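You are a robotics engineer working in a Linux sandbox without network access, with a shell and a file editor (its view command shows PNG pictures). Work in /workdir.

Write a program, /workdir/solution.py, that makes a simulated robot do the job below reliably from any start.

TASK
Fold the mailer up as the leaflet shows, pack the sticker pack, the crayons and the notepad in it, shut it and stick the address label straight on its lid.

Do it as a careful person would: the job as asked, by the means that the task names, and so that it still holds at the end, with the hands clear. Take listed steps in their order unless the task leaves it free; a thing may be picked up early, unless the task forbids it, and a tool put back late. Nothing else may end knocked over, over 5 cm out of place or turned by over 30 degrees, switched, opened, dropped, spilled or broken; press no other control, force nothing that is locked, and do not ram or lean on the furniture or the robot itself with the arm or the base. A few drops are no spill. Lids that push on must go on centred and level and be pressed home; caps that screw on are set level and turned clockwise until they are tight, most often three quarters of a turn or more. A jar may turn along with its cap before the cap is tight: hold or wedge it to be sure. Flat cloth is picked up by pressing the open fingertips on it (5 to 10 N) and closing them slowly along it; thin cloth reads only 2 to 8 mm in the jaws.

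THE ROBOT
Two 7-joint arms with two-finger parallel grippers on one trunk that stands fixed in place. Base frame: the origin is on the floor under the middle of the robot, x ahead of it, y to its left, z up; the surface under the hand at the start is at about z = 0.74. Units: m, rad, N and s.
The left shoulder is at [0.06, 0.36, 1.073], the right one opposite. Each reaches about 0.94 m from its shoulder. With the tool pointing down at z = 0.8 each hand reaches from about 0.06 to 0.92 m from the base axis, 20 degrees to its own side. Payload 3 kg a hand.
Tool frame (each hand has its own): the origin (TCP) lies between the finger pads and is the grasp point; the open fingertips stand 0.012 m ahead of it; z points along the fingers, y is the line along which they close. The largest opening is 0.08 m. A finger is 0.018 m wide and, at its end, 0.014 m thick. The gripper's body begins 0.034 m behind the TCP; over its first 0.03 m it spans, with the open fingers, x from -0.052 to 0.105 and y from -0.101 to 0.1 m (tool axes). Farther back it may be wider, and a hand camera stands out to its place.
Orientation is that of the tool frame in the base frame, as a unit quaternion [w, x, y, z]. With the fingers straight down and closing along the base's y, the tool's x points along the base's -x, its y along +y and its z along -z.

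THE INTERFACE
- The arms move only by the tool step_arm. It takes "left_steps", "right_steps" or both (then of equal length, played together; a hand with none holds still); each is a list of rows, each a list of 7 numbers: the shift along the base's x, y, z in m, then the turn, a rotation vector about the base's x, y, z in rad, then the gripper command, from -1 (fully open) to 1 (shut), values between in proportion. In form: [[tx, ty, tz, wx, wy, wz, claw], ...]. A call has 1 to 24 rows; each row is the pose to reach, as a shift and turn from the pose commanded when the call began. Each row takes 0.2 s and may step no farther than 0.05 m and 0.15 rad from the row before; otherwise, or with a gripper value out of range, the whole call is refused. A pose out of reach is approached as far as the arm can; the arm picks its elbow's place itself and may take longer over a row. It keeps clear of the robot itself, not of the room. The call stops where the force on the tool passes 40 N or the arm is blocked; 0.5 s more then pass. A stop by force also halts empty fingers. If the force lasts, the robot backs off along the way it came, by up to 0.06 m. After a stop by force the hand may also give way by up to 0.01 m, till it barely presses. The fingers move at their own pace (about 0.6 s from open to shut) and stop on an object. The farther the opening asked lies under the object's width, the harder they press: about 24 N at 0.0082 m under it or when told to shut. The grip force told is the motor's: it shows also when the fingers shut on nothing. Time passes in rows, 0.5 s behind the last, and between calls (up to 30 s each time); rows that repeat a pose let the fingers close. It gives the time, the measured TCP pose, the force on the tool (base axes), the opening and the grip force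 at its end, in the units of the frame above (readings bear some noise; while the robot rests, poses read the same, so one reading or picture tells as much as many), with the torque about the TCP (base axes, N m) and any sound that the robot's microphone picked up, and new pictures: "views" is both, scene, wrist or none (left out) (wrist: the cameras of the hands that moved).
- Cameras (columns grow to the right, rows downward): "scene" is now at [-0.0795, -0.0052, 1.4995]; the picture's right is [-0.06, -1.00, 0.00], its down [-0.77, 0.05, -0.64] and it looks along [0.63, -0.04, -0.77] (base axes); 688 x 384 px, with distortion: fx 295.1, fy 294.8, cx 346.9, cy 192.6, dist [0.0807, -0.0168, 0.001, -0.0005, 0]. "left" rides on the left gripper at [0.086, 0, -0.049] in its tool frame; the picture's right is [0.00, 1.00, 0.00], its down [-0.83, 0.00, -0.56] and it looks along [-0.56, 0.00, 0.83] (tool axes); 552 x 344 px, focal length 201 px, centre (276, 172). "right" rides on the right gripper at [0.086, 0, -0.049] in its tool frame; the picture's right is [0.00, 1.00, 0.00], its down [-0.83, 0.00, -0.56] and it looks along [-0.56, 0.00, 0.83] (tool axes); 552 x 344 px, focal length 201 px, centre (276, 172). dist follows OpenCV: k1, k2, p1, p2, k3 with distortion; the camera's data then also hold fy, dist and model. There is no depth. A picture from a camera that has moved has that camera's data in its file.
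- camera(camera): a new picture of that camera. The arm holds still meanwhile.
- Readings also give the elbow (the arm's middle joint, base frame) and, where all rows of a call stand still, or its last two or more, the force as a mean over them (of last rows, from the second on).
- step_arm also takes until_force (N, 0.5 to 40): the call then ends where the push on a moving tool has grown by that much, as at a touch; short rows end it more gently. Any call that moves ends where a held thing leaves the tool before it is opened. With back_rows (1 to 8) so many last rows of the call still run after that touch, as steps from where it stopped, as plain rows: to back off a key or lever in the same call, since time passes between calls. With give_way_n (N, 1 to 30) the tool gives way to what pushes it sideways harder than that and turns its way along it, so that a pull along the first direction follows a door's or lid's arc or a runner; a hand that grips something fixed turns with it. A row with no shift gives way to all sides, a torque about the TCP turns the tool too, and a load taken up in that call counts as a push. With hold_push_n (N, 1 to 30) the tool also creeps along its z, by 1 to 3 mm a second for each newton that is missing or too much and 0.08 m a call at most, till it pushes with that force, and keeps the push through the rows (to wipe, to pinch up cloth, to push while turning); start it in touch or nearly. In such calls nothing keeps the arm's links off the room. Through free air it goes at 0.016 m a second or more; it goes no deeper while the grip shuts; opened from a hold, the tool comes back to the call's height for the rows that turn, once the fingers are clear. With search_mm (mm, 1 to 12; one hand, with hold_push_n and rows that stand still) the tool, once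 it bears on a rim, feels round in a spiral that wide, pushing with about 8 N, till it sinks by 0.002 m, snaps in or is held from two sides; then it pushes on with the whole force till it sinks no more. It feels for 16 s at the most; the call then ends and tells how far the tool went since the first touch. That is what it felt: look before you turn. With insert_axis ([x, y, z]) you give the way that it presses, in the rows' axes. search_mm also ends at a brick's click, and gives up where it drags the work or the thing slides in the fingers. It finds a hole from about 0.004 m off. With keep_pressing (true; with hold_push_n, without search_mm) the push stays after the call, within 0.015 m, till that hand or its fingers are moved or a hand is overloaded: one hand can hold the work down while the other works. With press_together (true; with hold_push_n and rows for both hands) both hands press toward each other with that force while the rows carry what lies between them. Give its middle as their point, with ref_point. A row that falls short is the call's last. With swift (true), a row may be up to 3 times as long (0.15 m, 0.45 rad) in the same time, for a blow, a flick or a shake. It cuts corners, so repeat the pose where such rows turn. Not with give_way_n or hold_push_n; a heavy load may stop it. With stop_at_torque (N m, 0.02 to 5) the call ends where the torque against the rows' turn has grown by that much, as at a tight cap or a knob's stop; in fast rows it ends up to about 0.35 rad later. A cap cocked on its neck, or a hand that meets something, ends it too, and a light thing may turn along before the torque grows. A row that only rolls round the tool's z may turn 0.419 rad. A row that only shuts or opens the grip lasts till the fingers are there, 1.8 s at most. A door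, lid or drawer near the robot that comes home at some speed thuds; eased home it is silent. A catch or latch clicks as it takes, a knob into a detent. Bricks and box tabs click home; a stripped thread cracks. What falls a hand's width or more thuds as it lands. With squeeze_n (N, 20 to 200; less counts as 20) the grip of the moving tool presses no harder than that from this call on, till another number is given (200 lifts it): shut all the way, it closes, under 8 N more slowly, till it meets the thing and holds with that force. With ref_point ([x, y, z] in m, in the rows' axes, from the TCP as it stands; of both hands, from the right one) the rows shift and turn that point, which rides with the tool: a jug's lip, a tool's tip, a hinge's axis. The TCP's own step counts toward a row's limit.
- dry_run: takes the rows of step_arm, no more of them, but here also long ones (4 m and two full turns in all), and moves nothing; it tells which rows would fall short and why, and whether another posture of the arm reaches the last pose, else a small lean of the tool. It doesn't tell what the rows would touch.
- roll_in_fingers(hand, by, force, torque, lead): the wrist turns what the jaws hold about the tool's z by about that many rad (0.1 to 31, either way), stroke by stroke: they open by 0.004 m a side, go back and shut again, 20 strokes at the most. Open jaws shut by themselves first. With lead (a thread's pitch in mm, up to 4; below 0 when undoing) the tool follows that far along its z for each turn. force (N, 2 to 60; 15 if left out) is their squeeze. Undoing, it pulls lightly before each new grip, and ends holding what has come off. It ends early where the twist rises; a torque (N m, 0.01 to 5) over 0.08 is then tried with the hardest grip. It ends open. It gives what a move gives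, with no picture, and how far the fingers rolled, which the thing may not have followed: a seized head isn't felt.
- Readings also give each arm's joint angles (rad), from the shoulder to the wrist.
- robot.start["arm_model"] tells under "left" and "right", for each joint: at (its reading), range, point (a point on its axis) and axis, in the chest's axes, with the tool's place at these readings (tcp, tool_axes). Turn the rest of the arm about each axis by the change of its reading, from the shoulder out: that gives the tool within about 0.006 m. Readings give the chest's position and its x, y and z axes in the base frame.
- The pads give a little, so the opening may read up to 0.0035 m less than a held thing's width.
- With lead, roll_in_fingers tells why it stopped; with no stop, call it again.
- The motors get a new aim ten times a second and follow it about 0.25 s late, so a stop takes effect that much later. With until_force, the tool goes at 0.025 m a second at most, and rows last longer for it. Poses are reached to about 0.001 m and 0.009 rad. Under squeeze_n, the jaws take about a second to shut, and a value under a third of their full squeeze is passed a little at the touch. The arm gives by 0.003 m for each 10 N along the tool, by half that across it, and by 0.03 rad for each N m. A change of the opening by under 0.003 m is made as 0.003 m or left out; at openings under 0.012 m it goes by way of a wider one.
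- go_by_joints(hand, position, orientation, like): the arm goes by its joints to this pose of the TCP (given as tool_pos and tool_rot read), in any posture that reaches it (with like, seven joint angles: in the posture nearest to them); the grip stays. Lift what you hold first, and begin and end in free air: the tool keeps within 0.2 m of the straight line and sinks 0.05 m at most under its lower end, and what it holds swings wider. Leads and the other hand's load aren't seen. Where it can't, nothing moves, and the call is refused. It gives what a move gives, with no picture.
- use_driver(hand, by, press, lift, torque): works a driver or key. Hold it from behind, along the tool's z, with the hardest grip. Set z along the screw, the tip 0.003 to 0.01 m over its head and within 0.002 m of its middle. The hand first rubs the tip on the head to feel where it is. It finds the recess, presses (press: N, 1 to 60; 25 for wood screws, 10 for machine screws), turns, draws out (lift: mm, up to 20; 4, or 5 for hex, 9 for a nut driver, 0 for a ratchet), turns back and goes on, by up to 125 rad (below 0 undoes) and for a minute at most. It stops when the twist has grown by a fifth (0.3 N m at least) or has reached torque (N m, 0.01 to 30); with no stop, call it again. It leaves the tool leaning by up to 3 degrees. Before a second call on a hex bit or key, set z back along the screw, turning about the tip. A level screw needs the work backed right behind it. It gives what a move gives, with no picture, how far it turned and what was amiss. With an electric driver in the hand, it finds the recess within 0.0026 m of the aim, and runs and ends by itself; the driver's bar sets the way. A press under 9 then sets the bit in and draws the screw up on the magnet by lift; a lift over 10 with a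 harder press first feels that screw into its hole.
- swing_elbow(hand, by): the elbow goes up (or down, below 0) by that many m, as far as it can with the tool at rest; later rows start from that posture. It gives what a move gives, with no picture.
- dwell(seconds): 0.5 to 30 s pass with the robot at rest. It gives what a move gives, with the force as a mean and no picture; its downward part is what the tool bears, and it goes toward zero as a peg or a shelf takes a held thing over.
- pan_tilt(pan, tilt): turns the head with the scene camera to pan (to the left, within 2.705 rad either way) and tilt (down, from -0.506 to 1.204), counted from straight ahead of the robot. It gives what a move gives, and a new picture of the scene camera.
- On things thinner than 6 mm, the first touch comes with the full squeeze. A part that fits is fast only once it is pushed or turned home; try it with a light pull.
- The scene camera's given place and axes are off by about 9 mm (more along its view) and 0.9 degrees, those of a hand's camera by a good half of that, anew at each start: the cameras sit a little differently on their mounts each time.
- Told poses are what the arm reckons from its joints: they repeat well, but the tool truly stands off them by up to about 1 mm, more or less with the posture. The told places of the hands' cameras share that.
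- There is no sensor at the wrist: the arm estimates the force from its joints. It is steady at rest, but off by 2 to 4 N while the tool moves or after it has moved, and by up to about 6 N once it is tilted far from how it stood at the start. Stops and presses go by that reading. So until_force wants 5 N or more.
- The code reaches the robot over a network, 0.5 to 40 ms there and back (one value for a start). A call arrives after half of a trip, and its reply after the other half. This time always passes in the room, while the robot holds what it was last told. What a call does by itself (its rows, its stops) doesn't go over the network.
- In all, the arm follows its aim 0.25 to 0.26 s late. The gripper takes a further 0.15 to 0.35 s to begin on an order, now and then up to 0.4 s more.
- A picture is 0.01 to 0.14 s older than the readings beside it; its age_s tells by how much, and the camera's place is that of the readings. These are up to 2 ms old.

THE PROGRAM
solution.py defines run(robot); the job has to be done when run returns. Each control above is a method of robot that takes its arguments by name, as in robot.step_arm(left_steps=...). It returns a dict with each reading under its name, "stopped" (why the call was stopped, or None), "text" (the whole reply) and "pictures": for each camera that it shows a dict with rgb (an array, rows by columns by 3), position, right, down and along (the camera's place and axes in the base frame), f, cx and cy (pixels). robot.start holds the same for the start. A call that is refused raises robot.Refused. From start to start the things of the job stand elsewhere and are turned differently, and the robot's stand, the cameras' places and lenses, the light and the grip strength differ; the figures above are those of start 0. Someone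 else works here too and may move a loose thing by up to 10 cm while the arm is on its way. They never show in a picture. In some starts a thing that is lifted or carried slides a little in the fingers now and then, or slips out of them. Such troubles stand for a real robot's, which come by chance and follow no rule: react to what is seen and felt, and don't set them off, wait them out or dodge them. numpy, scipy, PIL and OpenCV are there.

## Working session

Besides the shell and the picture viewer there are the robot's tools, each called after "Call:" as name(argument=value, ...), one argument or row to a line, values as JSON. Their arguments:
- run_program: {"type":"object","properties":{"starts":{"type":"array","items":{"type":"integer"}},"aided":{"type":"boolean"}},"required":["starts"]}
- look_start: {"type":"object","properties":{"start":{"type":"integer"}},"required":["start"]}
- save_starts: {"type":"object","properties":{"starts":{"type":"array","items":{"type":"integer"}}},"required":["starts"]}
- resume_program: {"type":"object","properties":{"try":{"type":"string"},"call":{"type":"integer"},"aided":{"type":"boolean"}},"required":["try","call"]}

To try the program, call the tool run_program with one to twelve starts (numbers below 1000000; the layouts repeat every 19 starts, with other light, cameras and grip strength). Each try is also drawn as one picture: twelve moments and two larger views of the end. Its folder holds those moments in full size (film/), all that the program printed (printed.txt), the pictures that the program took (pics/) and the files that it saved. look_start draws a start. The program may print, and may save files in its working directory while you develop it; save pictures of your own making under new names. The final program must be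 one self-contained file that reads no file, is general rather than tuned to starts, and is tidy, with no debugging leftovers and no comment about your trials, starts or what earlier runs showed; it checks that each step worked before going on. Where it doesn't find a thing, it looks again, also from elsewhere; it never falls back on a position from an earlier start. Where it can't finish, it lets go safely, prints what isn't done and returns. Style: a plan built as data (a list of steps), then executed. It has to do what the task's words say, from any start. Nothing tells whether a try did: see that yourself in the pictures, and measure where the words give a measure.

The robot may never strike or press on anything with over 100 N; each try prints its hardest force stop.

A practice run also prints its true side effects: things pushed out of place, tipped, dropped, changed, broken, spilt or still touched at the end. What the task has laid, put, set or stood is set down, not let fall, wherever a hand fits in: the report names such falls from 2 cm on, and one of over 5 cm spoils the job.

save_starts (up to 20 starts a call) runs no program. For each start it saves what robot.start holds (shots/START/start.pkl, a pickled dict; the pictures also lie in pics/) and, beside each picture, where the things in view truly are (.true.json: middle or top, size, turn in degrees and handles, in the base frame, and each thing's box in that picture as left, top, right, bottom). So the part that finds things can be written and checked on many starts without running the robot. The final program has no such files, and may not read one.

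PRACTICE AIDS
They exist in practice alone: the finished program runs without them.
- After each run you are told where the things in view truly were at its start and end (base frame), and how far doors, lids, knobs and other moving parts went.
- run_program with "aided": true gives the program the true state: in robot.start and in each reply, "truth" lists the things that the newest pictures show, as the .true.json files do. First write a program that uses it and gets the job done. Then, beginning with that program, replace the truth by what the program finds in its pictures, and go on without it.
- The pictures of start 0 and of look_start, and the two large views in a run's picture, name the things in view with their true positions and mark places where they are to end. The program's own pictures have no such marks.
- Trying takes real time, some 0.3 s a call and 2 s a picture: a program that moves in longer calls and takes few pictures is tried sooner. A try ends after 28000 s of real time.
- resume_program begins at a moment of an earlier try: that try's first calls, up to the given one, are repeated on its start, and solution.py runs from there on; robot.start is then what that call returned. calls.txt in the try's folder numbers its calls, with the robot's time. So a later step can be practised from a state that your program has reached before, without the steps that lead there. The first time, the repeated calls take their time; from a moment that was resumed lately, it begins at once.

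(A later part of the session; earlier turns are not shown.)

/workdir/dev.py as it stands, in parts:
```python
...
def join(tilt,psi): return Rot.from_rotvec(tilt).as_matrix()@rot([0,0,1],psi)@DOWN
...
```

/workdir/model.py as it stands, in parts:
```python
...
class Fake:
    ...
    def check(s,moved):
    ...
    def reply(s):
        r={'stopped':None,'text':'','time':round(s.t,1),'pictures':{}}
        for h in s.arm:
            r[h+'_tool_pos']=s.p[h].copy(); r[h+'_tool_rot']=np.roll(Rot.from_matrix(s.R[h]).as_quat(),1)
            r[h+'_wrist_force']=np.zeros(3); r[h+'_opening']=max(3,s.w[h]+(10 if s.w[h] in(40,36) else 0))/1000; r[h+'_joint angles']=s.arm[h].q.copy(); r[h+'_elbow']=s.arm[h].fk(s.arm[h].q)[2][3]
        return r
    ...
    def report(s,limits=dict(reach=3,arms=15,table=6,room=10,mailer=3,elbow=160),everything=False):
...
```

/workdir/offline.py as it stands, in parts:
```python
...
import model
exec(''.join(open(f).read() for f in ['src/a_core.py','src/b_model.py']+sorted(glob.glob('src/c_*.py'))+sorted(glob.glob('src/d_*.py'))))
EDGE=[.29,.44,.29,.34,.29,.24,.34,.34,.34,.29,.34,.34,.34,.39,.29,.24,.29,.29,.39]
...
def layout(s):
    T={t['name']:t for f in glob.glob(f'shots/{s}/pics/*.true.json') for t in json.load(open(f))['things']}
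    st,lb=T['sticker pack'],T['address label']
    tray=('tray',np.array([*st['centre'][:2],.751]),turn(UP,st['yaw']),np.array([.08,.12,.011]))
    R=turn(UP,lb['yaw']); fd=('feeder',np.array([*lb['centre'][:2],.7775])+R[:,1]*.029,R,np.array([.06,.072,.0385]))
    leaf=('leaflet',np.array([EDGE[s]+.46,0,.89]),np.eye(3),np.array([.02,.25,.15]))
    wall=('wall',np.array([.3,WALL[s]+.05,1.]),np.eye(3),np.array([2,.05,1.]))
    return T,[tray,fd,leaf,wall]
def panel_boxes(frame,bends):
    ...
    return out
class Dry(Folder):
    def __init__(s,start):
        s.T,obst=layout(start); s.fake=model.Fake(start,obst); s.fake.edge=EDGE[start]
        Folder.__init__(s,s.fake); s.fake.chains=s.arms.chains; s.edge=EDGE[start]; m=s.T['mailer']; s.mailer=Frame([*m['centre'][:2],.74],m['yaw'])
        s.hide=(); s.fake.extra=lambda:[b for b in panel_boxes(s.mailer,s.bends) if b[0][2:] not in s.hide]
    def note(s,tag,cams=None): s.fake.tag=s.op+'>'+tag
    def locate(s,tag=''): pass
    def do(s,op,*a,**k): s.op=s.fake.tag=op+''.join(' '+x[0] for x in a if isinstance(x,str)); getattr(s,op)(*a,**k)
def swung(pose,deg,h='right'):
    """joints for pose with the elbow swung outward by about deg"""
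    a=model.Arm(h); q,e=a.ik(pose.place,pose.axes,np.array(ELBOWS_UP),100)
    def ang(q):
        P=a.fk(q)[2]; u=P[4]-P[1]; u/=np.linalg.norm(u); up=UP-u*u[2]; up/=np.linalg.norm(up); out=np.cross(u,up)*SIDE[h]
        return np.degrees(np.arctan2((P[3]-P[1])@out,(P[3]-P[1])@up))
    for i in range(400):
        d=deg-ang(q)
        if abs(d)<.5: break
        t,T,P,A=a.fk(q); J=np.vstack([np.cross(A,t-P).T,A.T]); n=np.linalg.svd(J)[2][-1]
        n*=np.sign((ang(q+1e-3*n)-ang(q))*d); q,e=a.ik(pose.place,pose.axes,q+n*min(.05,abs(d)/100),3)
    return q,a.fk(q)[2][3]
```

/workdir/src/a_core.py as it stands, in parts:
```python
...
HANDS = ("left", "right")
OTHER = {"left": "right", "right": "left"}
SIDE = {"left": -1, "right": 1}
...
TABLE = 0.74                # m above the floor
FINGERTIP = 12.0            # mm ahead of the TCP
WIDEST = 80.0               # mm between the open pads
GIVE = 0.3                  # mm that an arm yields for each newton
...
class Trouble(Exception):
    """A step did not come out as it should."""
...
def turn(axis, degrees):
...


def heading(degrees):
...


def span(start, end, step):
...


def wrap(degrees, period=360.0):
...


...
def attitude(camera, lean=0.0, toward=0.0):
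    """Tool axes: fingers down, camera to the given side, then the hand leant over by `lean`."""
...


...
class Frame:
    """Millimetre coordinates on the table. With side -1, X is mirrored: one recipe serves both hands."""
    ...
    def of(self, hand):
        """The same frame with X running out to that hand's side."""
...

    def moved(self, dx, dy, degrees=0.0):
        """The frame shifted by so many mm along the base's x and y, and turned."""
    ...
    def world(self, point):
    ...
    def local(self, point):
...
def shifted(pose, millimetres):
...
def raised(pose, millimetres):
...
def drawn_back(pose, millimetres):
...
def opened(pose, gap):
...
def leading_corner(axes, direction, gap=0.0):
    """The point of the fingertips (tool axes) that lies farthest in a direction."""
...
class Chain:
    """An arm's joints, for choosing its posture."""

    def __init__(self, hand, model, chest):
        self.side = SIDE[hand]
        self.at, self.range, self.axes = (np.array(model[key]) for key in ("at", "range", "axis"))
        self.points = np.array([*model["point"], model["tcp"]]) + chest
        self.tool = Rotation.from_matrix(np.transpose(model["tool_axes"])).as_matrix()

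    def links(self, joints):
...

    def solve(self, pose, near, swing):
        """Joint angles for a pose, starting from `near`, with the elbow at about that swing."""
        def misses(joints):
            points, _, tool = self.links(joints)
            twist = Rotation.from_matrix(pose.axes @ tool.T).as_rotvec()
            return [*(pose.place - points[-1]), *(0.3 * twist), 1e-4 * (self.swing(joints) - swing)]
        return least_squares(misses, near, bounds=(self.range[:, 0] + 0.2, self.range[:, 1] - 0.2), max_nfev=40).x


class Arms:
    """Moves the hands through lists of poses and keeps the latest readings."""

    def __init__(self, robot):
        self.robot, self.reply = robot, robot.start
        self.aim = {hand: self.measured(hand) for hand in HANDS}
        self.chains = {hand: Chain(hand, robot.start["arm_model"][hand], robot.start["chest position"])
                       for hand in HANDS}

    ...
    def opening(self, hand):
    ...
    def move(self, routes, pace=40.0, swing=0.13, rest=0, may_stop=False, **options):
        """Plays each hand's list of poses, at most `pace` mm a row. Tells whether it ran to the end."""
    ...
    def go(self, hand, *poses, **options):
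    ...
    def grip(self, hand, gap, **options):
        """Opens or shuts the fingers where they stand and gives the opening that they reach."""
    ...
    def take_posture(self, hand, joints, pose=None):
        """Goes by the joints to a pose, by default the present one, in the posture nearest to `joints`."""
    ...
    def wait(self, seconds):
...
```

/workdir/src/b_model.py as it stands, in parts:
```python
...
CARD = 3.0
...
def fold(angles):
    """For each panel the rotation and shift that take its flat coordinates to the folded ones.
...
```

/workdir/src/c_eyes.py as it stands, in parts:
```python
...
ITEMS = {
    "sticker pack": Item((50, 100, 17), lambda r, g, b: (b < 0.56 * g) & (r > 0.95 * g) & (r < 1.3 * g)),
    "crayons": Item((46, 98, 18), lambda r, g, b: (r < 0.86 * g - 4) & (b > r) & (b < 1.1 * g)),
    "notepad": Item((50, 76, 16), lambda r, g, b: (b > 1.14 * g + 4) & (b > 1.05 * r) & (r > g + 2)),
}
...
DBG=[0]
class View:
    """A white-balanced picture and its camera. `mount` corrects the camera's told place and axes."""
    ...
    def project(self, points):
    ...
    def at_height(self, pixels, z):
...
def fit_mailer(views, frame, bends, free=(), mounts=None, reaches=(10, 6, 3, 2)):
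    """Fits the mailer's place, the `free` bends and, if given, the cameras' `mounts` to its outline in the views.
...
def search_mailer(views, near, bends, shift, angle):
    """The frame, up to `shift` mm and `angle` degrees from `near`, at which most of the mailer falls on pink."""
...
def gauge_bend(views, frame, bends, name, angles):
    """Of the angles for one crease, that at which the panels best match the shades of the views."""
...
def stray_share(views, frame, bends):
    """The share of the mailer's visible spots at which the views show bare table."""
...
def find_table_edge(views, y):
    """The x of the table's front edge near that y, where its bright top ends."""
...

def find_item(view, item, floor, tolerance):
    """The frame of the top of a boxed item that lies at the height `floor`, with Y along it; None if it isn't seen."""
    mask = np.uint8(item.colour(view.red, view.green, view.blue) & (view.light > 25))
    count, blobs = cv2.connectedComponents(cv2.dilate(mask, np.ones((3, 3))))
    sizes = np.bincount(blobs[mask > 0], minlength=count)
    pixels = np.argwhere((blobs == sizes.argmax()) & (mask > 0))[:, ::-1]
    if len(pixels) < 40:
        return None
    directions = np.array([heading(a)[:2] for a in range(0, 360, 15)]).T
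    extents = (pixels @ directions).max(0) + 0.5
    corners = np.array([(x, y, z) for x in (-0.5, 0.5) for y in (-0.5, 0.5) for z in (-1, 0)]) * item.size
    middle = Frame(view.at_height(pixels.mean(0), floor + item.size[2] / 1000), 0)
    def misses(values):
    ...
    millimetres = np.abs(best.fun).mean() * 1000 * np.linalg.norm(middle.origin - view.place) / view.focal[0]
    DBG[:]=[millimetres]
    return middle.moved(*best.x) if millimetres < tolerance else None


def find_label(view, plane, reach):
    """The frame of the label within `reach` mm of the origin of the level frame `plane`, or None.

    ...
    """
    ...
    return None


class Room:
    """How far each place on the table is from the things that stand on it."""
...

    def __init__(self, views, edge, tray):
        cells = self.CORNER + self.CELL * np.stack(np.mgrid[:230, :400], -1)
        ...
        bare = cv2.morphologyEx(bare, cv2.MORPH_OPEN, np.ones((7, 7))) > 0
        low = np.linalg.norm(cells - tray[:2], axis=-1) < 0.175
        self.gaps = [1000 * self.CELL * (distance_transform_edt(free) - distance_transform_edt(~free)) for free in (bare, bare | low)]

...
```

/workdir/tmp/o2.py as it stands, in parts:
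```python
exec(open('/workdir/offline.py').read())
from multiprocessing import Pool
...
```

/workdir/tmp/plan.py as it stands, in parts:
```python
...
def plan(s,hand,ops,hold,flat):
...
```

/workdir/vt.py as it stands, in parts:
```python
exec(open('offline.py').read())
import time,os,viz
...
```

View /workdir/tmp/a.png

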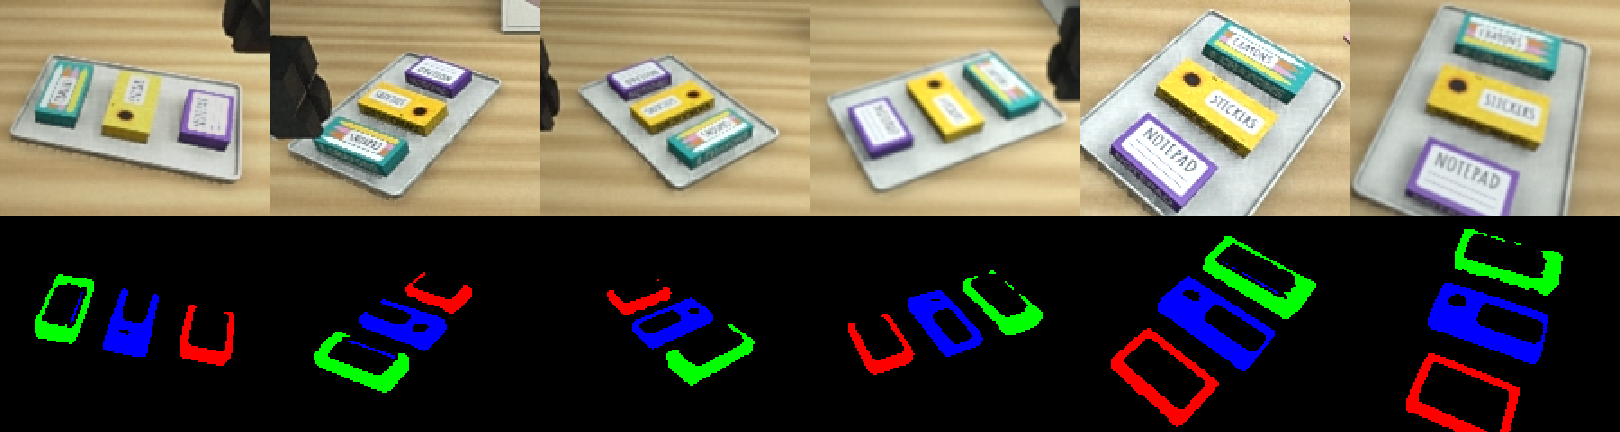

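```bash
cd /workdir; cp src/d_ops.py tmp/d_ops_old.py; python3 - <<'E'
s=open('src/c_eyes.py').read()
s=s.replace("DBG=[0]\n","").replace("    DBG[:]=[millimetres]\n","")
a=s.index('def find_item'); b=s.index('def find_label')
s=s[:a]+'''def item_pixels(view, item):
    """The largest patch of an item's colour."""
    mask = np.uint8(item.colour(view.red, view.green, view.blue) & (view.light > 22))
    count, patches = cv2.connectedComponents(cv2.dilate(mask, np.ones((3, 3))))
    sizes = np.bincount(patches[mask > 0], minlength=count)
    return np.argwhere((patches == sizes.argmax()) & (mask > 0))[:, ::-1]


def find_item(view, item, floor, tolerance):
    """The frame of the top of a boxed item that lies at the height `floor`, with Y along it; None if it isn't seen."""
    pixels = item_pixels(view, item)
    if len(pixels) < 40:
        return None
    directions = np.array([heading(a)[:2] for a in range(0, 360, 15)]).T
    extents = (pixels @ directions).max(0)
    corners = np.array([(x, y, z) for x in (-0.5, 0.5) for y in (-0.5, 0.5) for z in (-1, 0)]) * item.size
    middle = Frame(view.at_height(pixels.mean(0), floor + item.size[2] / 1000), 0)
    def misses(values):
        miss = (view.project(middle.moved(*values).world(corners)) @ directions).max(0) - extents
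        return miss - np.clip(np.median(miss), -1, 2)       # blur thins or thickens a patch all round
    best = min((least_squares(misses, (0, 0, yaw), loss="soft_l1", max_nfev=20) for yaw in (-60, 0, 60)), key=lambda fit: fit.cost)
    millimetres = np.abs(best.fun).mean() * 1000 * np.linalg.norm(middle.origin - view.place) / view.focal[0]
    return middle.moved(*best.x) if millimetres < tolerance else None


'''+s[b:]
s=s.replace("def __init__(self, views, edge, tray):","def __init__(self, views, edge, tray, label):")
s=s.replace('''        low = np.linalg.norm(cells - tray[:2], axis=-1) < 0.175
''','''        from_tray, from_label = (np.linalg.norm(cells - place[:2], axis=-1) for place in (tray, label))
        bare, low = bare & (from_tray > 0.075) & (from_label > 0.055), from_tray < 0.175
''')
open('src/c_eyes.py','w').write(s)
s=open('src/a_core.py').read()
a=s.index('    def solve(self'); b=s.index('class Arms:')
s=s[:a].rstrip()+'\n\n\n'+s[b:]
s=s.replace('''"""An arm's joints, for choosing its posture."""''','''"""An arm's joints, for watching its posture."""''')
open('src/a_core.py','w').write(s)
E
rm src/d_ops.py; cat > src/d_bench.py <<'E'


# ---------------------------------------------------------------- looking about and moving the mailer

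INWARD, AHEAD, OUTWARD, BEHIND = 180.0, 90.0, 0.0, 270.0     # bearings in a hand's own frame
CAMERAS = ("scene", *HANDS)
ELBOWS_UP = (0.08, -0.32, 0.0, 2.79, 0.0, 0.67, 0.08)
LOOKOUTS = ((0.38, 0.34), (0.52, 0.42), (0.30, 0.44), (0.60, 0.33))     # x and sideways distance, m
TRAY_FLOOR = TABLE + 0.004
FEEDER_TOP = TABLE + 0.075
OVERHANG = 30.0             # mm of the front wall that stick out over the table's edge
GOOD_FIT = 0.62             # share of the mailer's outline that has to match the views

# The room that a step needs round the mailer, as (X from, X to, Y from, Y to, passes above the tray), in mm.
# X runs out to the side of the hand that does the step.
BOX = [(-102, 102, -62, 62, False), (-140, 140, 40, 110, True)]
FLAPS = [(-222, 222, -60, 60, False), (-150, 150, -115, 115, False)]
BLANK = FLAPS + [(-136, 136, 140, 210, False), (-83, 83, 210, 283, False)]


class Bench:
    """What is known of the table and of the mailer on it, and the ways to shift the mailer."""

    def __init__(self, robot):
        self.robot, self.arms = robot, Arms(robot)
        self.mounts = {camera: np.zeros(6) for camera in CAMERAS}
        self.mailer = Frame((0.5, 0.0, TABLE), -90)     # the frame of the mailer's base
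        self.bends = {}                                 # degrees that each crease is bent
        self.edge = self.room = self.label = None
        self.items = {}
        self.holder, self.lean = None, 0.0              # the hand that pinches the front wall
        self.loads = {}                                 # for each hand, what it carries and the pose where it took that
        self.attempt = 0

    # -- looking

    def look(self, *cameras):
        return [View(camera, self.robot.camera(camera=camera)["pictures"][camera], self.mounts[camera]) for camera in cameras]

    def free_hands(self):
        return [hand for hand in HANDS if hand != self.holder]

    def parked(self, hand, mailer=None, shift=0.0):
        """A pose clear of the mailer from which the hand's camera sees it."""
        x, y, _ = (mailer or self.mailer).origin
        y = min(y - 0.33, -0.3) if hand == "right" else np.clip(y + 0.33, 0.27, 0.43)
        frame = Frame((np.clip(x - 0.06, 0.36, 0.48), y, TABLE), -90, SIDE[hand])
        return frame.pose((0, -shift, 200 + shift), attitude(-50), self.arms.aim[hand].gap if hand in self.loads else WIDEST)

    def park(self, shift=0.0):
        self.arms.move({hand: [self.parked(hand, shift=shift)] for hand in self.free_hands()}, rest=1)

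    def set_elbows(self):
        for hand in self.free_hands():
            if np.abs(np.array(self.arms.reply[hand + "_joint angles"])[[2, 4]]).max() > 0.35:
                self.arms.take_posture(hand, ELBOWS_UP)

    def lookout(self, hand, number):
        x, aside = LOOKOUTS[number % len(LOOKOUTS)]
        aside = max(aside, 0.3 - SIDE[hand] * self.mailer.origin[1] * bool(self.bends))
        return Frame((x, 0, TABLE), -90, SIDE[hand]).pose((1000 * aside, 0, 240), attitude(BEHIND), WIDEST)

    def seek(self, hand, what, find, views=()):
        """Finds a thing in the views at hand, else in new ones from other places."""
        for number in range(len(LOOKOUTS) + 1):
            if number:
                self.arms.go(hand, self.lookout(hand, number - 1), rest=1)
                views = self.look(hand, "scene")
            found = next(filter(None, map(find, views)), None)
            if found:
                return found
        raise Trouble(f"the {what} is nowhere to be seen")

    def seek_item(self, name, views=()):
        self.items[name] = self.seek("left", name, lambda view: find_item(view, ITEMS[name], TRAY_FLOOR, 5.0), views)

    def seek_label(self, views=()):
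        plane = Frame((0.58, -0.38, FEEDER_TOP), -90)
        self.label = self.seek("right", "label", lambda view: find_label(view, plane, 300), views)

    def survey(self):
        """Finds everything on the table. Seen from three sides, the flat blank also shows how the cameras sit."""
        arms = self.arms
        arms.move({hand: [self.lookout(hand, self.attempt)] for hand in HANDS})
        self.set_elbows()
        self.robot.pan_tilt(pan=0.0, tilt=0.92)
        views = self.look(*CAMERAS)
        self.mailer = search_mailer(views, self.mailer, {}, 240, 180)
        square = Frame(self.mailer.origin, -90)
        for at, camera in (((140, -70, 240), -60), ((140, 30, 180), 10)):
            arms.move({hand: [square.of(hand).pose(at, attitude(camera), WIDEST)] for hand in HANDS}, rest=2)
            views += self.look(*HANDS)
        self.mailer, _, share = fit_mailer(views, self.mailer, {}, mounts=self.mounts, reaches=(14, 10, 6, 3, 2, 2))
        self.edge = find_table_edge(views, self.mailer.origin[1])
        if share < 0.8 or self.edge is None:
            raise Trouble("the blank and the table's edge are not clearly seen")
        for name in ITEMS:
            self.seek_item(name, [view for view in views if view.camera == "left"])
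        self.seek_label([view for view in views if view.camera == "right"])
        self.room = Room(views, self.edge, np.mean([item.origin for item in self.items.values()], axis=0), self.label.origin)

    def locate(self, *gauged):
        """Parks the free hands and finds the mailer, its lid's bends and those of the `gauged` creases."""
        for shift in (0, 50, 100):
            self.park(shift)
            views = self.look("scene", *self.free_hands())
            for reach in (0, 140):
                frame = search_mailer(views, self.mailer, self.bends, reach, 40) if reach else self.mailer
                frame, bends, share = self._match(views, frame, gauged)
                if share > GOOD_FIT:
                    self.mailer, self.bends = frame, bends
                    return
        raise Trouble("the mailer is not clearly seen")

    def _match(self, views, frame, gauged):
        bends = dict(self.bends)
        if "back wall" in bends:
            loose = ["back wall", "lid"] + ["base"] * (bends["back wall"] < 45 and not self.holder)
        else:
            loose = []
        for _ in range(2):
            for name in gauged:
                bends[name] = gauge_bend(views, frame, bends, name, span(0, 36 if name == "base" else 102, 6))
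            before = frame
            frame, bends, share = fit_mailer(views, frame, bends, loose)
            if share > GOOD_FIT and np.linalg.norm(before.local(frame.origin)) < 4:
                break
        return frame, bends, share

    def approach(self, routes, **options):
        """Takes the hands near the mailer and makes sure that it has not been moved meanwhile."""
        self.arms.move(routes, **options)
        if stray_share(self.look("scene", *routes), self.mailer, self.bends) > 0.075:
            raise Trouble("the mailer is no longer where it was")

    # -- choosing where the mailer is to stand

    def clearance(self, places, needs, hand="right"):
        """For each place (x, y, yaw) of the mailer, the mm that are left round the room it needs."""
        gaps = []
        for x0, x1, y0, y1, above_tray in needs:
            spots = np.array([(SIDE[hand] * x + 1j * y) / 1000 for x in span(x0, x1, 20) for y in span(y0, y1, 20)
                              if x in (x0, x1) or y in (y0, y1)])
            spots = (places[:, 0] + 1j * places[:, 1])[:, None] + np.exp(1j * np.radians(places[:, 2]))[:, None] * spots
            gaps.append(self.room.gap(np.stack([spots.real, spots.imag], -1), above_tray).min(1))
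        return np.min(gaps, axis=0)

    def best_place(self, xs, ys, yaws, liked, needs, hand, body, penalty=None):
        """The frame near `liked` that has room for the step, and for the mailer's `body` on the way there."""
        places = np.stack(np.meshgrid(xs, ys, yaws), -1).reshape(-1, 3)
        here = np.array([*self.mailer.origin[:2], np.mean(yaws) + wrap(self.mailer.yaw - np.mean(yaws))])
        on_way = np.min([self.clearance(here + (places - here) * share, body, hand) for share in (0.25, 0.5, 0.75)], axis=0)
        cost = (((places - liked) / (0.013, 0.036, 5.0)) ** 2).sum(1) + (penalty(places) if penalty else 0)
        cost -= 4 * np.minimum(self.clearance(places, body + needs, hand), 22) + 4 * np.minimum(on_way, 8)
        x, y, yaw = places[cost.argmin()]
        return Frame((x, y, TABLE), yaw)

    def work_place(self, needs, hand, body, penalty=None):
        xs = span(max(0.4, self.edge + 0.075), 0.58, 0.01)
        return self.best_place(xs, span(-0.26, 0.16, 0.01), span(-115, -65, 5), (0.47, 0.0, -90), needs, hand, body, penalty)

    # -- sliding the flat blank

    def bring_to_edge(self, needs):
        """Slides the blank till its front wall sticks out squarely over the table's edge."""
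        x, ys = self.edge + (117 - OVERHANG) / 1000, span(-0.26, 0.16, 0.01)
        goal = self.best_place([x], ys, [-90], (x, -0.04, -90), needs, "right", [])
        for _ in range(6):
            across, ahead, _ = goal.local(self.mailer.origin)
            angle = wrap(goal.yaw - self.mailer.yaw)
            if abs(across) < 12 and abs(ahead) < 3.5 and abs(angle) < 2.5:
                return
            stop = goal
            if abs(angle) > 60:
                yaw = self.mailer.yaw + angle / np.ceil(abs(angle) / 60)
                stop = self.best_place(span(x - 0.02, x + 0.15, 0.01), ys, [yaw], (*goal.origin[:2], yaw), [], "right", BLANK)
            self.slide(stop)
            self.locate()
        raise Trouble("the blank does not follow the fingers")

    def slide(self, goal):
        """One stroke of both hands, pressed on the blank."""
        arms, start = self.arms, self.mailer
        angle = wrap(goal.yaw - start.yaw)
        askew = wrap(start.yaw + angle / 2 + 90)
        askew -= np.clip(askew, -20, 20)
        def fingers(hand, share, height):
            blank = Frame(start.origin + (goal.origin - start.origin) * share, start.yaw + angle * share)
            frame = Frame(blank.world((0, 15, 0)), blank.yaw - askew, SIDE[hand])
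            return frame.pose((108, 0, height), attitude(OUTWARD, 14, OUTWARD))
        self.approach({hand: [fingers(hand, 0, 120)] for hand in HANDS})
        arms.move({hand: [fingers(hand, 0, 9)] for hand in HANDS})
        arms.move({hand: [fingers(hand, 0, 1)] for hand in HANDS}, pace=3, rest=1)
        arms.move({hand: [fingers(hand, share, 1) for share in span(0, 1, 0.125)] for hand in HANDS}, pace=6, swing=0.05)
        arms.move({hand: [fingers(hand, 1, 90)] for hand in HANDS})

    # -- holding the mailer by its front wall

    def wall_grip(self, hand, frame=None, lift=0.0, gap=0.0):
        """The pose of a hand that pinches the front wall, with the mailer standing at `frame`."""
        at = (80 - self.lean / 5, -59, 46 + lift + self.lean / 15)
        return (frame or self.mailer).of(hand).pose(at, attitude(OUTWARD, self.lean, OUTWARD), gap, (0, 0, 0))

    def take_hold(self, hand, lean):
        if (self.holder, self.lean) == (hand, lean):
            return
        arms = self.arms
        if self.holder:
            self.let_go()
            self.locate()
        self.lean = lean
        around = self.wall_grip(hand, gap=56)
        before = shifted(around, -18 * self.mailer.axes[:, 1])
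        self.approach({hand: [raised(shifted(before, 90 * self.mailer.of(hand).axes[:, 0]), 70), raised(before, 50)]})
        arms.go(hand, before, around, pace=25)
        self.holder = hand
        if not 1.0 < arms.grip(hand, 0) < 8.0:
            raise Trouble("the front wall is not between the fingers")
        self.bends["front wall"] = 90

    def carry(self, goal):
        """Draws the mailer over the table to the goal and holds it down there."""
        hand, other = self.holder, OTHER[self.holder]
        if np.linalg.norm(self.mailer.local(goal.origin)) > 12 or abs(wrap(goal.yaw - self.mailer.yaw)) > 3:
            self.arms.move({hand: [self.wall_grip(hand, lift=2), self.wall_grip(hand, goal, 2)],
                            other: [self.arms.aim[other], self.parked(other, goal)]}, pace=14, swing=0.05)
            self.mailer = goal
        self.arms.go(hand, self.wall_grip(hand, lift=-3 - self.lean / 12), pace=3)
        if self.arms.opening(hand) < 1.0:
            raise Trouble("the front wall has slipped out of the fingers")
        self.locate()

    def let_go(self):
        hand, arms, (outward, ahead, _) = self.holder, self.arms, self.mailer.of(self.holder).axes.T
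        self.holder = None
        arms.grip(hand, 56)
        before = shifted(arms.aim[hand], -18 * ahead)
        arms.go(hand, before, raised(before, 55), raised(shifted(before, 90 * outward - 20 * ahead), 80))

    def press(self, hand, pose, newtons):
        """Sets the fingers down on the card at `pose` and leans on it."""
        self.arms.go(hand, raised(pose, 5))
        self.arms.go(hand, raised(pose, -GIVE * newtons), pace=4, rest=1)
E
cat > src/e_job.py <<'E'


# ---------------------------------------------------------------- the job

SET_TIME = 25.0             # s that a crease is held over-bent, so that it stays folded
LABEL_POSTURE = (-0.7, 0.3, 0.3, 2.6, 1.7, 0.95, -0.7)
LID_TOP = 62.0
WALLS_ROOM = BLANK + [(-280, -80, 200, 310, True), (-310, -200, -30, 30, True), (80, 240, 130, 260, True)]
EARS_ROOM = [(200, 292, 30, 100, False), (150, 305, -190, 110, True), (-245, -150, -165, 45, True), (-232, -180, -85, -35, False)]
SIDE_ROOM = [(100, 222, -60, 60, False), (200, 322, -75, -5, False), (200, 362, -85, 10, True), (0, 290, 60, 200, True)]
SHUT_ROOM = [(-260, 260, -100, 110, True)]


class Job(Bench):
    """The steps of the job, and the checks on them."""

    def require(self, least, *names):
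        """Looks at the mailer and makes sure that these creases are bent at least so far."""
        self.locate(*names)
        for name in names:
            if self.bends[name] < least:
                raise Trouble(f"the {name} stands at only {self.bends[name]:.0f} degrees")

    # -- the back wall

    def lid_shelf(self, angle, aside=0.0):
        """The pose of the open left hand whose lower finger carries the tuck flap, with the back wall bent by `angle`."""
        at = np.array([58 + aside, 59, -20]) + 205 * turn((1, 0, 0), angle)[:, 1]
        return self.mailer.of("left").pose(at, attitude(BEHIND, 48, OUTWARD), WIDEST, (0, -WIDEST / 2, FINGERTIP))

    def lid_pusher(self, angle, aside=0.0, slack=0.0):
        """The pose of a right finger behind the lid, with the back wall bent by `angle`."""
        radius = np.interp(angle, [90, 135], [200, 120])
        axes = attitude(BEHIND, np.interp(angle, [90, 135], [42, 22]), np.interp(angle, [80, 125], [0, 90]))
        _, along, normal = turn((1, 0, 0), angle).T
        at = np.array([np.interp(angle, [80, 115], [58, 0]) + aside, 59, 1.5]) + radius * along - (1.5 + slack) * normal
        return self.mailer.pose(at, axes, point=leading_corner(axes, normal))

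    def start_back_wall(self):
        """Tips the blank over the table's edge, gets a finger under the lid and bends it up far enough to reach under later."""
        self.bring_to_edge(WALLS_ROOM)
        arms, shelf = self.arms, self.lid_shelf
        tipper, on_base = (self.mailer.pose(at, attitude(BEHIND)) for at in ((20, -113, 0), (20, -25, CARD)))
        self.approach({"right": [raised(tipper, 90)], "left": [raised(shelf(17, 38), 70)]})
        arms.move({"right": [raised(tipper, 9)], "left": [shelf(17, 38)]})
        arms.go("right", raised(tipper, -4), pace=3, rest=2)
        arms.go("left", shelf(17), pace=12)
        arms.go("right", raised(tipper, 20), pace=5)
        arms.go("right", raised(on_base, 40))
        self.press("right", on_base, 15)
        arms.go("left", *map(shelf, span(17, 60, 8)), pace=20, rest=2)
        self.bends["back wall"] = 22
        arms.go("left", *map(shelf, span(60, 21, 8)), shelf(21, 100), pace=20)
        arms.move({"left": [raised(shelf(21, 100), 90)], "right": [raised(on_base, 120)]})

    def raise_back_wall(self):
        arms, pusher, rest = self.arms, self.lid_pusher, self.bends["back wall"]
        holder = self.mailer.of("left").pose((188, 0, CARD), attitude(OUTWARD), gap=70)
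        self.approach({"left": [raised(holder, 110)]})
        self.press("left", holder, 16)
        beside = pusher(rest, 60, 24)
        arms.go("right", raised(beside, 70), beside)
        arms.go("right", pusher(rest, 0, 24), pace=12)
        self.bends.update({"base": 0, "back wall": 84, "lid": 9})
        arms.go("right", *map(pusher, span(rest, 154, 6)), pace=20)
        arms.wait(SET_TIME)
        arms.go("right", *map(pusher, span(154, 82, 6)), pace=25)
        arms.move({"right": [pusher(82, 120)], "left": [raised(holder, 110)]})

    # -- the front wall

    def wall_pusher(self, angle, slack=0.0):
        """The pose of a left finger under the front wall, bent by `angle`."""
        along, normal = (np.array([0, -np.cos(a), np.sin(a)]) for a in np.radians([angle, angle + 90]))
        axes = attitude(AHEAD, np.interp(angle, [0, 20], [30, 43]), BEHIND)
        at = np.array([35, -58, 1.5]) - (1.5 + slack) * normal
        at += 58 * along + 10 * axes[:, 2] if angle < 45 else 46 * along
        return self.mailer.of("left").pose(at, axes, point=leading_corner(axes, normal))

    def raise_front_wall(self):
        self.bring_to_edge(WALLS_ROOM)
        arms, pusher = self.arms, self.wall_pusher
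        holder = self.mailer.pose((25, 15, CARD), attitude(BEHIND, 42, AHEAD), point=(-9, 0, FINGERTIP))
        under = pusher(-1, 2)
        before = shifted(under, -12 * self.mailer.axes[:, 1])
        self.approach({"left": [raised(before, 70)], "right": [raised(holder, 100)]})
        arms.move({"left": [before, under], "right": [raised(holder, 30)]})
        self.press("right", holder, 24)
        self.bends.update({"front wall": 80, "base": 0.9 * self.bends["back wall"]})
        arms.go("left", *map(pusher, span(0, 143, 10)), pace=12)
        arms.wait(SET_TIME)
        arms.go("left", *[pusher(angle, 2) for angle in span(143, 70, 10)], pace=20)
        arms.move({"left": [raised(pusher(70, 10), 90)], "right": [raised(holder, 130)]})

    # -- the ears

    def front_ear_pusher(self, hand, angle, slack=0.0):
        """The pose of a finger behind the front ear, bent by `angle`."""
        axes, normal = attitude(np.interp(angle, [40, 100], [-55, -75]), 8, -30), heading(angle + 90)
        at = (94.8, -59, 36) + np.interp(angle, [0, 60], [50, 42]) * heading(angle) - (CARD / 2 + slack) * normal
        return self.mailer.of(hand).pose(at, axes, point=leading_corner(axes, normal))

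    def back_ear_pusher(self, hand, angle, slack=0.0):
        """The pose of a hand astride the back ear, bent by `angle`; it keeps in front of the lid."""
        camera, toward, gap = (np.interp(angle, [10, 40, 55, 70, 125, 150], values) for values in
                               ([12, -3, -35, -62, -85, -88], [12, 0, -18, -38, -45, -55], [70, 48, 34, 30, 30, 4]))
        axes, normal = attitude(camera, np.interp(angle, [110, 150], [30, 24]), toward), heading(-angle - 90)
        at = (94.8, 60, 28) + np.interp(angle, [30, 85, 128], [46, 33, 50]) * heading(-angle) - (CARD / 2 + slack) * normal
        return self.mailer.of(hand).pose(at, axes, gap, (leading_corner(axes, normal)[0], -gap / 2, FINGERTIP))

    def fold_ears(self, hand):
        self.take_hold(OTHER[hand], lean=35)
        self.carry(self.work_place(EARS_ROOM, hand, FLAPS + BOX))
        for name, action in ((hand + " back ear", self.fold_back_ear), (hand + " front ear", self.fold_front_ear)):
            if self.bends.get(name, 0) < 70:
                action(hand)
                self.bends[name] = 84

    def fold_back_ear(self, hand):
        arms, pusher = self.arms, self.back_ear_pusher
        astride = pusher(hand, 0, 12 + 58 / np.tan(np.radians(np.clip(self.bends["back wall"], 68, 90))))
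        above = raised(astride, 62)
        arms.go(hand, shifted(above, 40 * self.mailer.of(hand).axes[:, 0]), above, astride)
        arms.go(hand, *[pusher(hand, angle) for angle in span(0, 170, 12)], pace=12, rest=3)
        clear = pusher(hand, 78, 10)
        arms.go(hand, *[pusher(hand, angle, 3) for angle in span(170, 85, 15)], clear, drawn_back(clear, 50), pace=20)

    def fold_front_ear(self, hand):
        arms, pusher = self.arms, self.front_ear_pusher
        arms.go(hand, raised(pusher(hand, 0, 14), 70), pusher(hand, 0, 14))
        arms.go(hand, *[pusher(hand, angle) for angle in span(0, 150, 15)], pace=12, rest=3)
        clear = pusher(hand, 68, 15)
        arms.go(hand, *[pusher(hand, angle, 3) for angle in span(150, 75, 15)], clear, raised(clear, 50), pace=20)

    # -- the sides

    def side_shelf(self, hand, tip, lean=42.0, gap=WIDEST, along=-42.0):
        """The pose of an open hand, leaning outward, with the outer finger's tip at `tip` (X, height)."""
        return self.mailer.of(hand).pose((tip[0], along, tip[1]), attitude(BEHIND, lean, OUTWARD), gap, (0, -gap / 2, FINGERTIP))

    def side_pusher(self, hand, angle):
        """The pose of the outer finger just above the outer wall, bent by `angle`."""
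        tip = (98.3, 0) + 58 * heading(angle)[:2] + 27 * heading(angle + 36)[:2]
        return self.side_shelf(hand, tip, *(np.interp(angle, [25, 85], v) for v in ([42, 22], [WIDEST, 55], [-30, -5])))

    def roller(self, hand, pad, height, gap):
        """The pose with the inner finger's pad at X = `pad` and its tip at that height."""
        return self.mailer.of(hand).pose((pad, -6, height), attitude(BEHIND), gap, (0, gap / 2, FINGERTIP))

    def fold_side(self, hand):
        first = self.bends.get(OTHER[hand] + " outer wall", 0) < 45
        self.take_hold(OTHER[hand], lean=35 if first else 0)
        self.carry(self.work_place(SIDE_ROOM + EARS_ROOM[2:] * first, hand, BOX + (FLAPS if first else SIDE_ROOM)[:1]))
        if self.bends.get(hand + " outer wall", 0) < 25:
            self.raise_side(hand)
        if self.bends["back wall"] < 83:
            self.square_back_wall(hand)
        self.roll_side(hand)

    def raise_side(self, hand):
        """Tips the mailer to get a finger under the side flap, and bends the outer wall up."""
        arms, helper = self.arms, OTHER[hand]
        aside = self.side_shelf(hand, (232, 14))
        arms.go(hand, raised(aside, 60))
        arms.move({hand: [aside], helper: [self.wall_grip(helper, lift=40)]}, pace=12, rest=1)
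        arms.go(hand, self.side_shelf(hand, (206, 14)), pace=8)
        arms.move({helper: [self.wall_grip(helper, lift=-3)], hand: [self.side_shelf(hand, (197, 27))]}, pace=8)
        self.bends[hand + " outer wall"] = 40
        arms.go(hand, *[self.side_pusher(hand, angle) for angle in span(12, 75, 8)], pace=10, rest=1)
        arms.go(hand, *[self.side_pusher(hand, angle) for angle in span(75, 28, 8)], pace=20)

    def square_back_wall(self, hand):
        """Pushes the lid from behind, so that the back wall stands as upright as its crease allows."""
        arms = self.arms
        def behind(angle, out):
            at = (out, 59 + 195 * np.cos(np.radians(angle)), 195)
            return self.mailer.of(hand).pose(at, attitude(BEHIND, 42, OUTWARD), point=(9, 14, FINGERTIP))
        back = min(68, self.bends["back wall"] - 4)
        arms.go(hand, opened(raised(arms.aim[hand], 50), 40), behind(95, 165), behind(back, 150), behind(back, 55))
        arms.go(hand, behind(103, 55), pace=12, rest=2)
        arms.go(hand, behind(80, 55), pace=12)
        arms.go(hand, behind(80, 165))
        self.bends["back wall"] = 86

    def roll_side(self, hand):
        """Rolls the inner wall over the ears, clamps it to the outer wall and presses its tabs into their slots."""
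        arms = self.arms
        def roller(*stations, **options):
            arms.go(hand, *[self.roller(hand, *station) for station in stations], **options)
        roller((215, 150, 30), (210, 68, 30))
        roller((165, 78, 30), (125, 84, 30), (102, 79, 65), (84, 68, 65), (72, 58, 65), (62, 46, 65), (60, 28, 65), (62, 20, 65), pace=7)
        roller((74, 20, 28), (84, 20, 17), (95, 20, 0), pace=2, rest=3)
        roller((95, 6, 0), pace=2, rest=2)
        self.bends.update({f"{hand} {name}": 90 for name in ("front ear", "back ear", "outer wall", "wall top", "inner wall")})
        roller((95, 18, 0))
        roller((80, 20, 30), rest=3)
        roller((80, 90, 30), (200, 130, 60))

    # -- packing

    def make_room_to_pack(self):
        """Stands the box where the arm passes its open lid on the way to the tray."""
        def crowding(places):
            items = np.array([item.origin[:2] for item in self.items.values()]) - places[:, None, :2]
            left = -(items * np.stack([np.cos(np.radians(places[:, 2:])), np.sin(np.radians(places[:, 2:]))], -1)).sum(-1)
            return 1500 * np.maximum(0.32 - left.min(1), 0)
        self.take_hold("left", lean=0)
        self.carry(self.work_place(SHUT_ROOM, "right", BOX, crowding))
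        self.let_go()

    @staticmethod
    def item_grip(frame, at, gap):
        return frame.pose(at, attitude(BEHIND, 10, BEHIND), gap)

    def pick_item(self, name):
        arms, item = self.arms, ITEMS[name]
        width = item.size[0]
        self.seek_item(name, self.look("left", "scene"))
        for _ in range(3):
            top = Frame(self.items[name].origin, wrap(self.items[name].yaw + 115, 180) - 115)
            arms.go("left", self.item_grip(top, (0, 0, 110), width + 14), rest=1)
            self.seek_item(name, self.look("left"))
            if np.linalg.norm(top.local(self.items[name].origin)) < 20:
                break
        top = Frame(self.items[name].origin, top.yaw + wrap(self.items[name].yaw - top.yaw, 180))
        arms.go("left", self.item_grip(top, (0, 0, 25), width + 14))
        arms.go("left", self.item_grip(top, (0, 0, -8), width + 14), pace=10)
        if abs(arms.grip("left", width - 10) - width) > 5:
            raise Trouble(f"the {name} is not between the fingers")
        self.loads["left"] = name, arms.aim["left"]
        arms.go("left", raised(arms.aim["left"], 30), pace=15)

    def pack(self, name, x, floor):
        """Lays an item into the box at that X, on what is `floor` mm high there."""
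        arms, (width, _, height) = self.arms, ITEMS[name].size
        if "left" not in self.loads:
            self.pick_item(name)
        def at(*point, gap=width - 10):
            return self.item_grip(self.mailer, point, gap)
        self.approach({"left": [at(-260, -50, 45), at(-165, -50, 45)]})
        arms.go("left", at(-160, -50, 82), at(x, -30, 82), at(x, -4, 78))
        arms.go("left", at(x, 0, 62), at(x, 2, floor + height - 7.5), pace=8)
        if abs(arms.opening("left") - width) > 5:
            raise Trouble(f"the {name} has slipped out of the fingers")
        arms.grip("left", width + 8)
        del self.loads["left"]
        arms.go("left", at(x, -5, 70, gap=width + 8), at(x, -45, 110, gap=width + 8))

    def require_packed(self, name):
        for view in self.look("left"):
            pixels = item_pixels(view, ITEMS[name])
            if len(pixels) < 100 or (np.abs(self.mailer.local(view.at_height(pixels.mean(0), TABLE + 0.025))[:2]) > (75, 45)).any():
                raise Trouble(f"the {name} is not seen in the box")
        self.arms.go("left", self.item_grip(self.mailer, (-260, -50, 120), WIDEST))
        self.locate()

    # -- shutting

    def on_panel(self, name, point, bends):
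        """Where a point of the flat blank lies in the formed box with these further bends."""
        axes, shift = fold({"back wall": 90, **bends})[name]
        return axes @ np.array(point, float) + shift

    def wing_pusher(self, hand, lid, wing, twist, lean, gap):
        """The pose of a hand astride a lid wing, with its rear finger on the wing's back."""
        at = self.on_panel("right lid wing", (107, 197, 0), {"lid": lid, "right lid wing": wing})
        return self.mailer.of(hand).pose(at, attitude(-twist, lean, -twist), gap, (-9, -gap / 2, FINGERTIP))

    def tuck_wings(self):
        """Folds both wings in and lowers the lid by them till they are between the side walls."""
        arms, lid = self.arms, self.bends["lid"]
        def both(*stations, **options):
            arms.move({hand: [self.wing_pusher(hand, *station) for station in stations] for hand in HANDS}, **options)
        def aside(hand, pose, millimetres):
            return shifted(pose, millimetres * self.mailer.of(hand).axes[:, 0])
        astride = {hand: shifted(self.wing_pusher(hand, lid, 0, 0, 27, 50), 23 * self.mailer.axes[:, 1]) for hand in HANDS}
        self.approach({hand: [aside(hand, raised(astride[hand], 40), 90)] for hand in HANDS})
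        arms.move({hand: [astride[hand]] for hand in HANDS}, pace=20)
        both((4, 0, 0, 27, 6), pace=6, rest=2)
        both(*[(4, wing, wing + 6, 27, 6) for wing in span(0, 46, 10)], pace=8)
        both((8, 56, 46, 28, 22), (10, 70, 32, 31, 34), (12, 85, 18, 35, 44), (12, 103, 6, 40, 46), pace=5)
        self.bends.update({"lid": 55, "left lid wing": 90, "right lid wing": 90})
        both(*[(angle, 103, 6, 41, 46) for angle in span(12, 58, 6)], pace=5)
        away = {hand: aside(hand, arms.aim[hand], 45) for hand in HANDS}
        arms.move({hand: [away[hand], raised(away[hand], 70)] for hand in HANDS}, pace=20)
E
cat > src/f_plan.py <<'E'

    # -- troubles

    def back_off(self):
        """Takes the hands clear of everything, with whatever they still carry, and looks at the mailer afresh."""
        arms = self.arms
        for hand in [hand for hand in self.loads if hand == "left" and arms.opening(hand) < ITEMS[self.loads[hand][0]].size[0] - 6]:
            del self.loads[hand]
        for hand in self.free_hands():
            if arms.tip(hand)[2] < TABLE + 0.19:
                if hand not in self.loads and arms.aim[hand].gap < 30:
                    arms.grip(hand, 30, may_stop=True)
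                arms.go(hand, drawn_back(arms.aim[hand], 90), pace=20, may_stop=True)
        if self.holder:
            self.let_go()
        self.park()
        self.set_elbows()
        if self.room:
            self.locate()

    def put_down(self):
        """Sets what the hands carry back where they took it."""
        for hand, (_, pose) in self.loads.items():
            self.arms.go(hand, raised(pose, 80), raised(pose, 1), pace=20, may_stop=True)
            self.arms.grip(hand, pose.gap + 24)
            self.arms.go(hand, drawn_back(self.arms.aim[hand], 80))


# ---------------------------------------------------------------- the plan

Step = namedtuple("Step", "what action check")
TRIES = 3


def call(method, *arguments):
    return lambda job: method(job, *arguments)


PLAN = [
    Step("find the things on the table", Job.survey, None),
    Step("lift the lid off the table", Job.start_back_wall, call(Job.require, 14, "back wall")),
    Step("fold up the front wall", Job.raise_front_wall, call(Job.require, 66, "front wall")),
    Step("fold up the back wall", Job.raise_back_wall, call(Job.require, 74, "back wall")),
    *[Step(f"fold in the {hand} ears", call(Job.fold_ears, hand), call(Job.require, 66, hand + " back ear", hand + " front ear"))
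      for hand in ("right", "left")],
    *[Step(f"roll the {hand} side over the ears", call(Job.fold_side, hand), call(Job.require, 78, hand + " outer wall", hand + " inner wall"))
      for hand in ("left", "right")],
    Step("stand the box clear of the tray", Job.make_room_to_pack, Job.locate),
    *[Step(f"pack the {name}", call(Job.pack, name, x, floor), call(Job.require_packed, name))
      for name, x, floor in (("sticker pack", -40, CARD), ("crayons", 40, CARD), ("notepad", -40, CARD + 17))],
    Step("tuck the lid's wings in", Job.tuck_wings, call(Job.require, 40, "lid")),
]


def execute(job, plan):
    """Runs the steps in order, each with its check, and gives those that are left undone."""
    for number, step in enumerate(plan):
        for job.attempt in range(TRIES):
            try:
                if job.attempt:
                    job.back_off()
                step.action(job)
                if step.check:
                    step.check(job)
                break
            except (Trouble, job.robot.Refused) as trouble:
                print(f"{step.what}: {trouble}")
        else:
            return plan[number:]
    return []


def run(robot):
    job = Job(robot)
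    undone = execute(job, PLAN)
    for ending in (job.back_off, job.put_down) if undone else ():
        try:
            ending()
        except (Trouble, robot.Refused) as trouble:
            print(f"letting go: {trouble}")
    print("Not done: " + "; ".join(step.what for step in undone) if undone else "The mailer is packed, shut and labelled.")
E
python3 - <<'E'
s=open('/workdir/offline.py').read()
s=s.replace("+sorted(glob.glob('src/c_*.py'))+sorted(glob.glob('src/d_*.py'))","+sorted(glob.glob('src/[c-f]_*.py'))")
a=s.index('class Dry(Folder)'); b=s.index('def swung')
s=s[:a]+'''class TrueRoom(Room):
    def __init__(s,obst,edge):
        cells=s.CORNER+s.CELL*np.stack(np.mgrid[:230,:400],-1); occ=[]
        for n,c,R,h in obst[:3]: occ.append((np.abs((cells-c[:2])@R[:2,:2])<h[:2]).all(-1))
        s.gaps=[1000*s.CELL*(distance_transform_edt(~o)-distance_transform_edt(o)) for o in (occ[0]|occ[1]|occ[2],occ[1]|occ[2])]
class Dry(Job):
    def __init__(s,start):
        s.T,obst=layout(start); s.fake=model.Fake(start,obst); s.fake.edge=EDGE[start]; s.obst=obst
        Job.__init__(s,s.fake); s.fake.chains=s.arms.chains; s.edge=EDGE[start]; m=s.T['mailer']; s.mailer=Frame([*m['centre'][:2],.74],m['yaw'])
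        s.hide=(); s.fake.extra=lambda:[b for b in panel_boxes(s.mailer,s.bends) if b[0][2:] not in s.hide]; s.places=[]; s.op=''
        for name in ('slide','take_hold','carry','let_go','fold_back_ear','fold_front_ear','raise_side','square_back_wall','roll_side','pick_item','locate'):
            def wrapped(*a,_f=getattr(s,name),_n=name,**k):
                old=s.fake.tag; s.fake.tag=s.op+'>'+_n
                if _n in('slide','carry'): s.places.append(f'{a[0].origin[0]:.2f},{a[0].origin[1]:.2f},{wrap(a[0].yaw+90):.0f}'); extra=s.fake.extra; s.fake.extra=None
                r=_f(*a,**k); s.fake.tag=old
                if _n in('slide','carry'): s.fake.extra=extra
                if _n=='slide': s.mailer=a[0]
                if _n=='fold_back_ear' and s.bends['back wall']<86: s.bends['back wall']=72
                return r
            setattr(s,name,wrapped)
    def look(s,*c): return []
    def approach(s,routes,**o): s.arms.move(routes,**o)
    def locate(s,*g): s.park()
    def seek_item(s,name,views=()): t=s.T[name]; s.items[name]=Frame([*t['centre'][:2],t['centre'][2]+t['size'][2]/2],t['yaw']-90)
    def seek_label(s,views=()): t=s.T['address label']; s.label=Frame(t['centre'],t['yaw'])
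    def require_packed(s,name): s.arms.go("left", s.item_grip(s.mailer, (-260, -50, 120), WIDEST)); s.locate()
    def survey(s):
        s.arms.move({h:[s.lookout(h,0)] for h in HANDS}); s.set_elbows(); square=Frame(s.mailer.origin,-90)
        for at,camera in (((140,-70,240),-60),((140,30,180),10)): s.arms.move({h:[square.of(h).pose(at,attitude(camera),WIDEST)] for h in HANDS},rest=2)
        for n in ITEMS: s.seek_item(n)
        s.seek_label(); s.room=TrueRoom(s.obst,s.edge)
    def play(s,plan,first=0):
        for k,step in enumerate(plan,first):
            s.op=s.fake.tag=f'{k}'; (s.survey if k==0 else lambda:step.action(s))()
            if step.check: step.check(s)
PLAN=[p._replace(check=call(lambda j,n=p.what[9:]:j.require_packed(n))) if p.what.startswith('pack') else p._replace(check=lambda j:j.locate()) if p.check is Job.locate else p for p in PLAN] if globals().get('DRY') else PLAN
'''+s[b:]
s=s.replace("leaf=('leaflet',np.array([EDGE[s]+.46,0,.89]),np.eye(3),np.array([.02,.25,.15]))","leaf=('leaflet',np.array([EDGE[s]+.47,-.05,.89]),np.eye(3),np.array([.03,.25,.15]))")
open('/workdir/offline.py','w').write(s)
s=open('/workdir/model.py').read()
s=s.replace("max(3,s.w[h]+(10 if s.w[h] in(40,36) else 0))","max(3,s.w[h]+(10 if round(s.w[h],3) in(40,36) else 0))")
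open('/workdir/model.py','w').write(s)
E
cat > tmp/t.py <<'E'
DRY=1
exec(open('offline.py').read())
import time
for s in map(int,sys.argv[1:]):
    d=Dry(s); t0=time.time()
    try: d.play(PLAN)
    except Trouble as t: print('TROUBLE',d.fake.tag,t)
    print('==',s,f'edge {d.edge} sim {d.fake.t:.0f}s real {time.time()-t0:.0f}s',' | '.join(d.places))
    print('\n'.join('   '+l for l in d.fake.report(dict(reach=2,arms=0,table=5,room=6,mailer=0,elbow=150))))
E
python3 tmp/t.py 0
```

```text
Traceback (most recent call last):
  File "/workdir/tmp/t.py", line 6, in <module>
    try: d.play(PLAN)
         ~~~~~~^^^^^^
  File "<string>", line 57, in play
  File "<string>", line 57, in <lambda>
  File "<string>", line 901, in start_back_wall
  File "<string>", line 784, in bring_to_edge
  File "<string>", line 769, in best_place
  File "<string>", line 763, in clearance
ValueError: zero-size array to reduction operation minimum which has no identity
```

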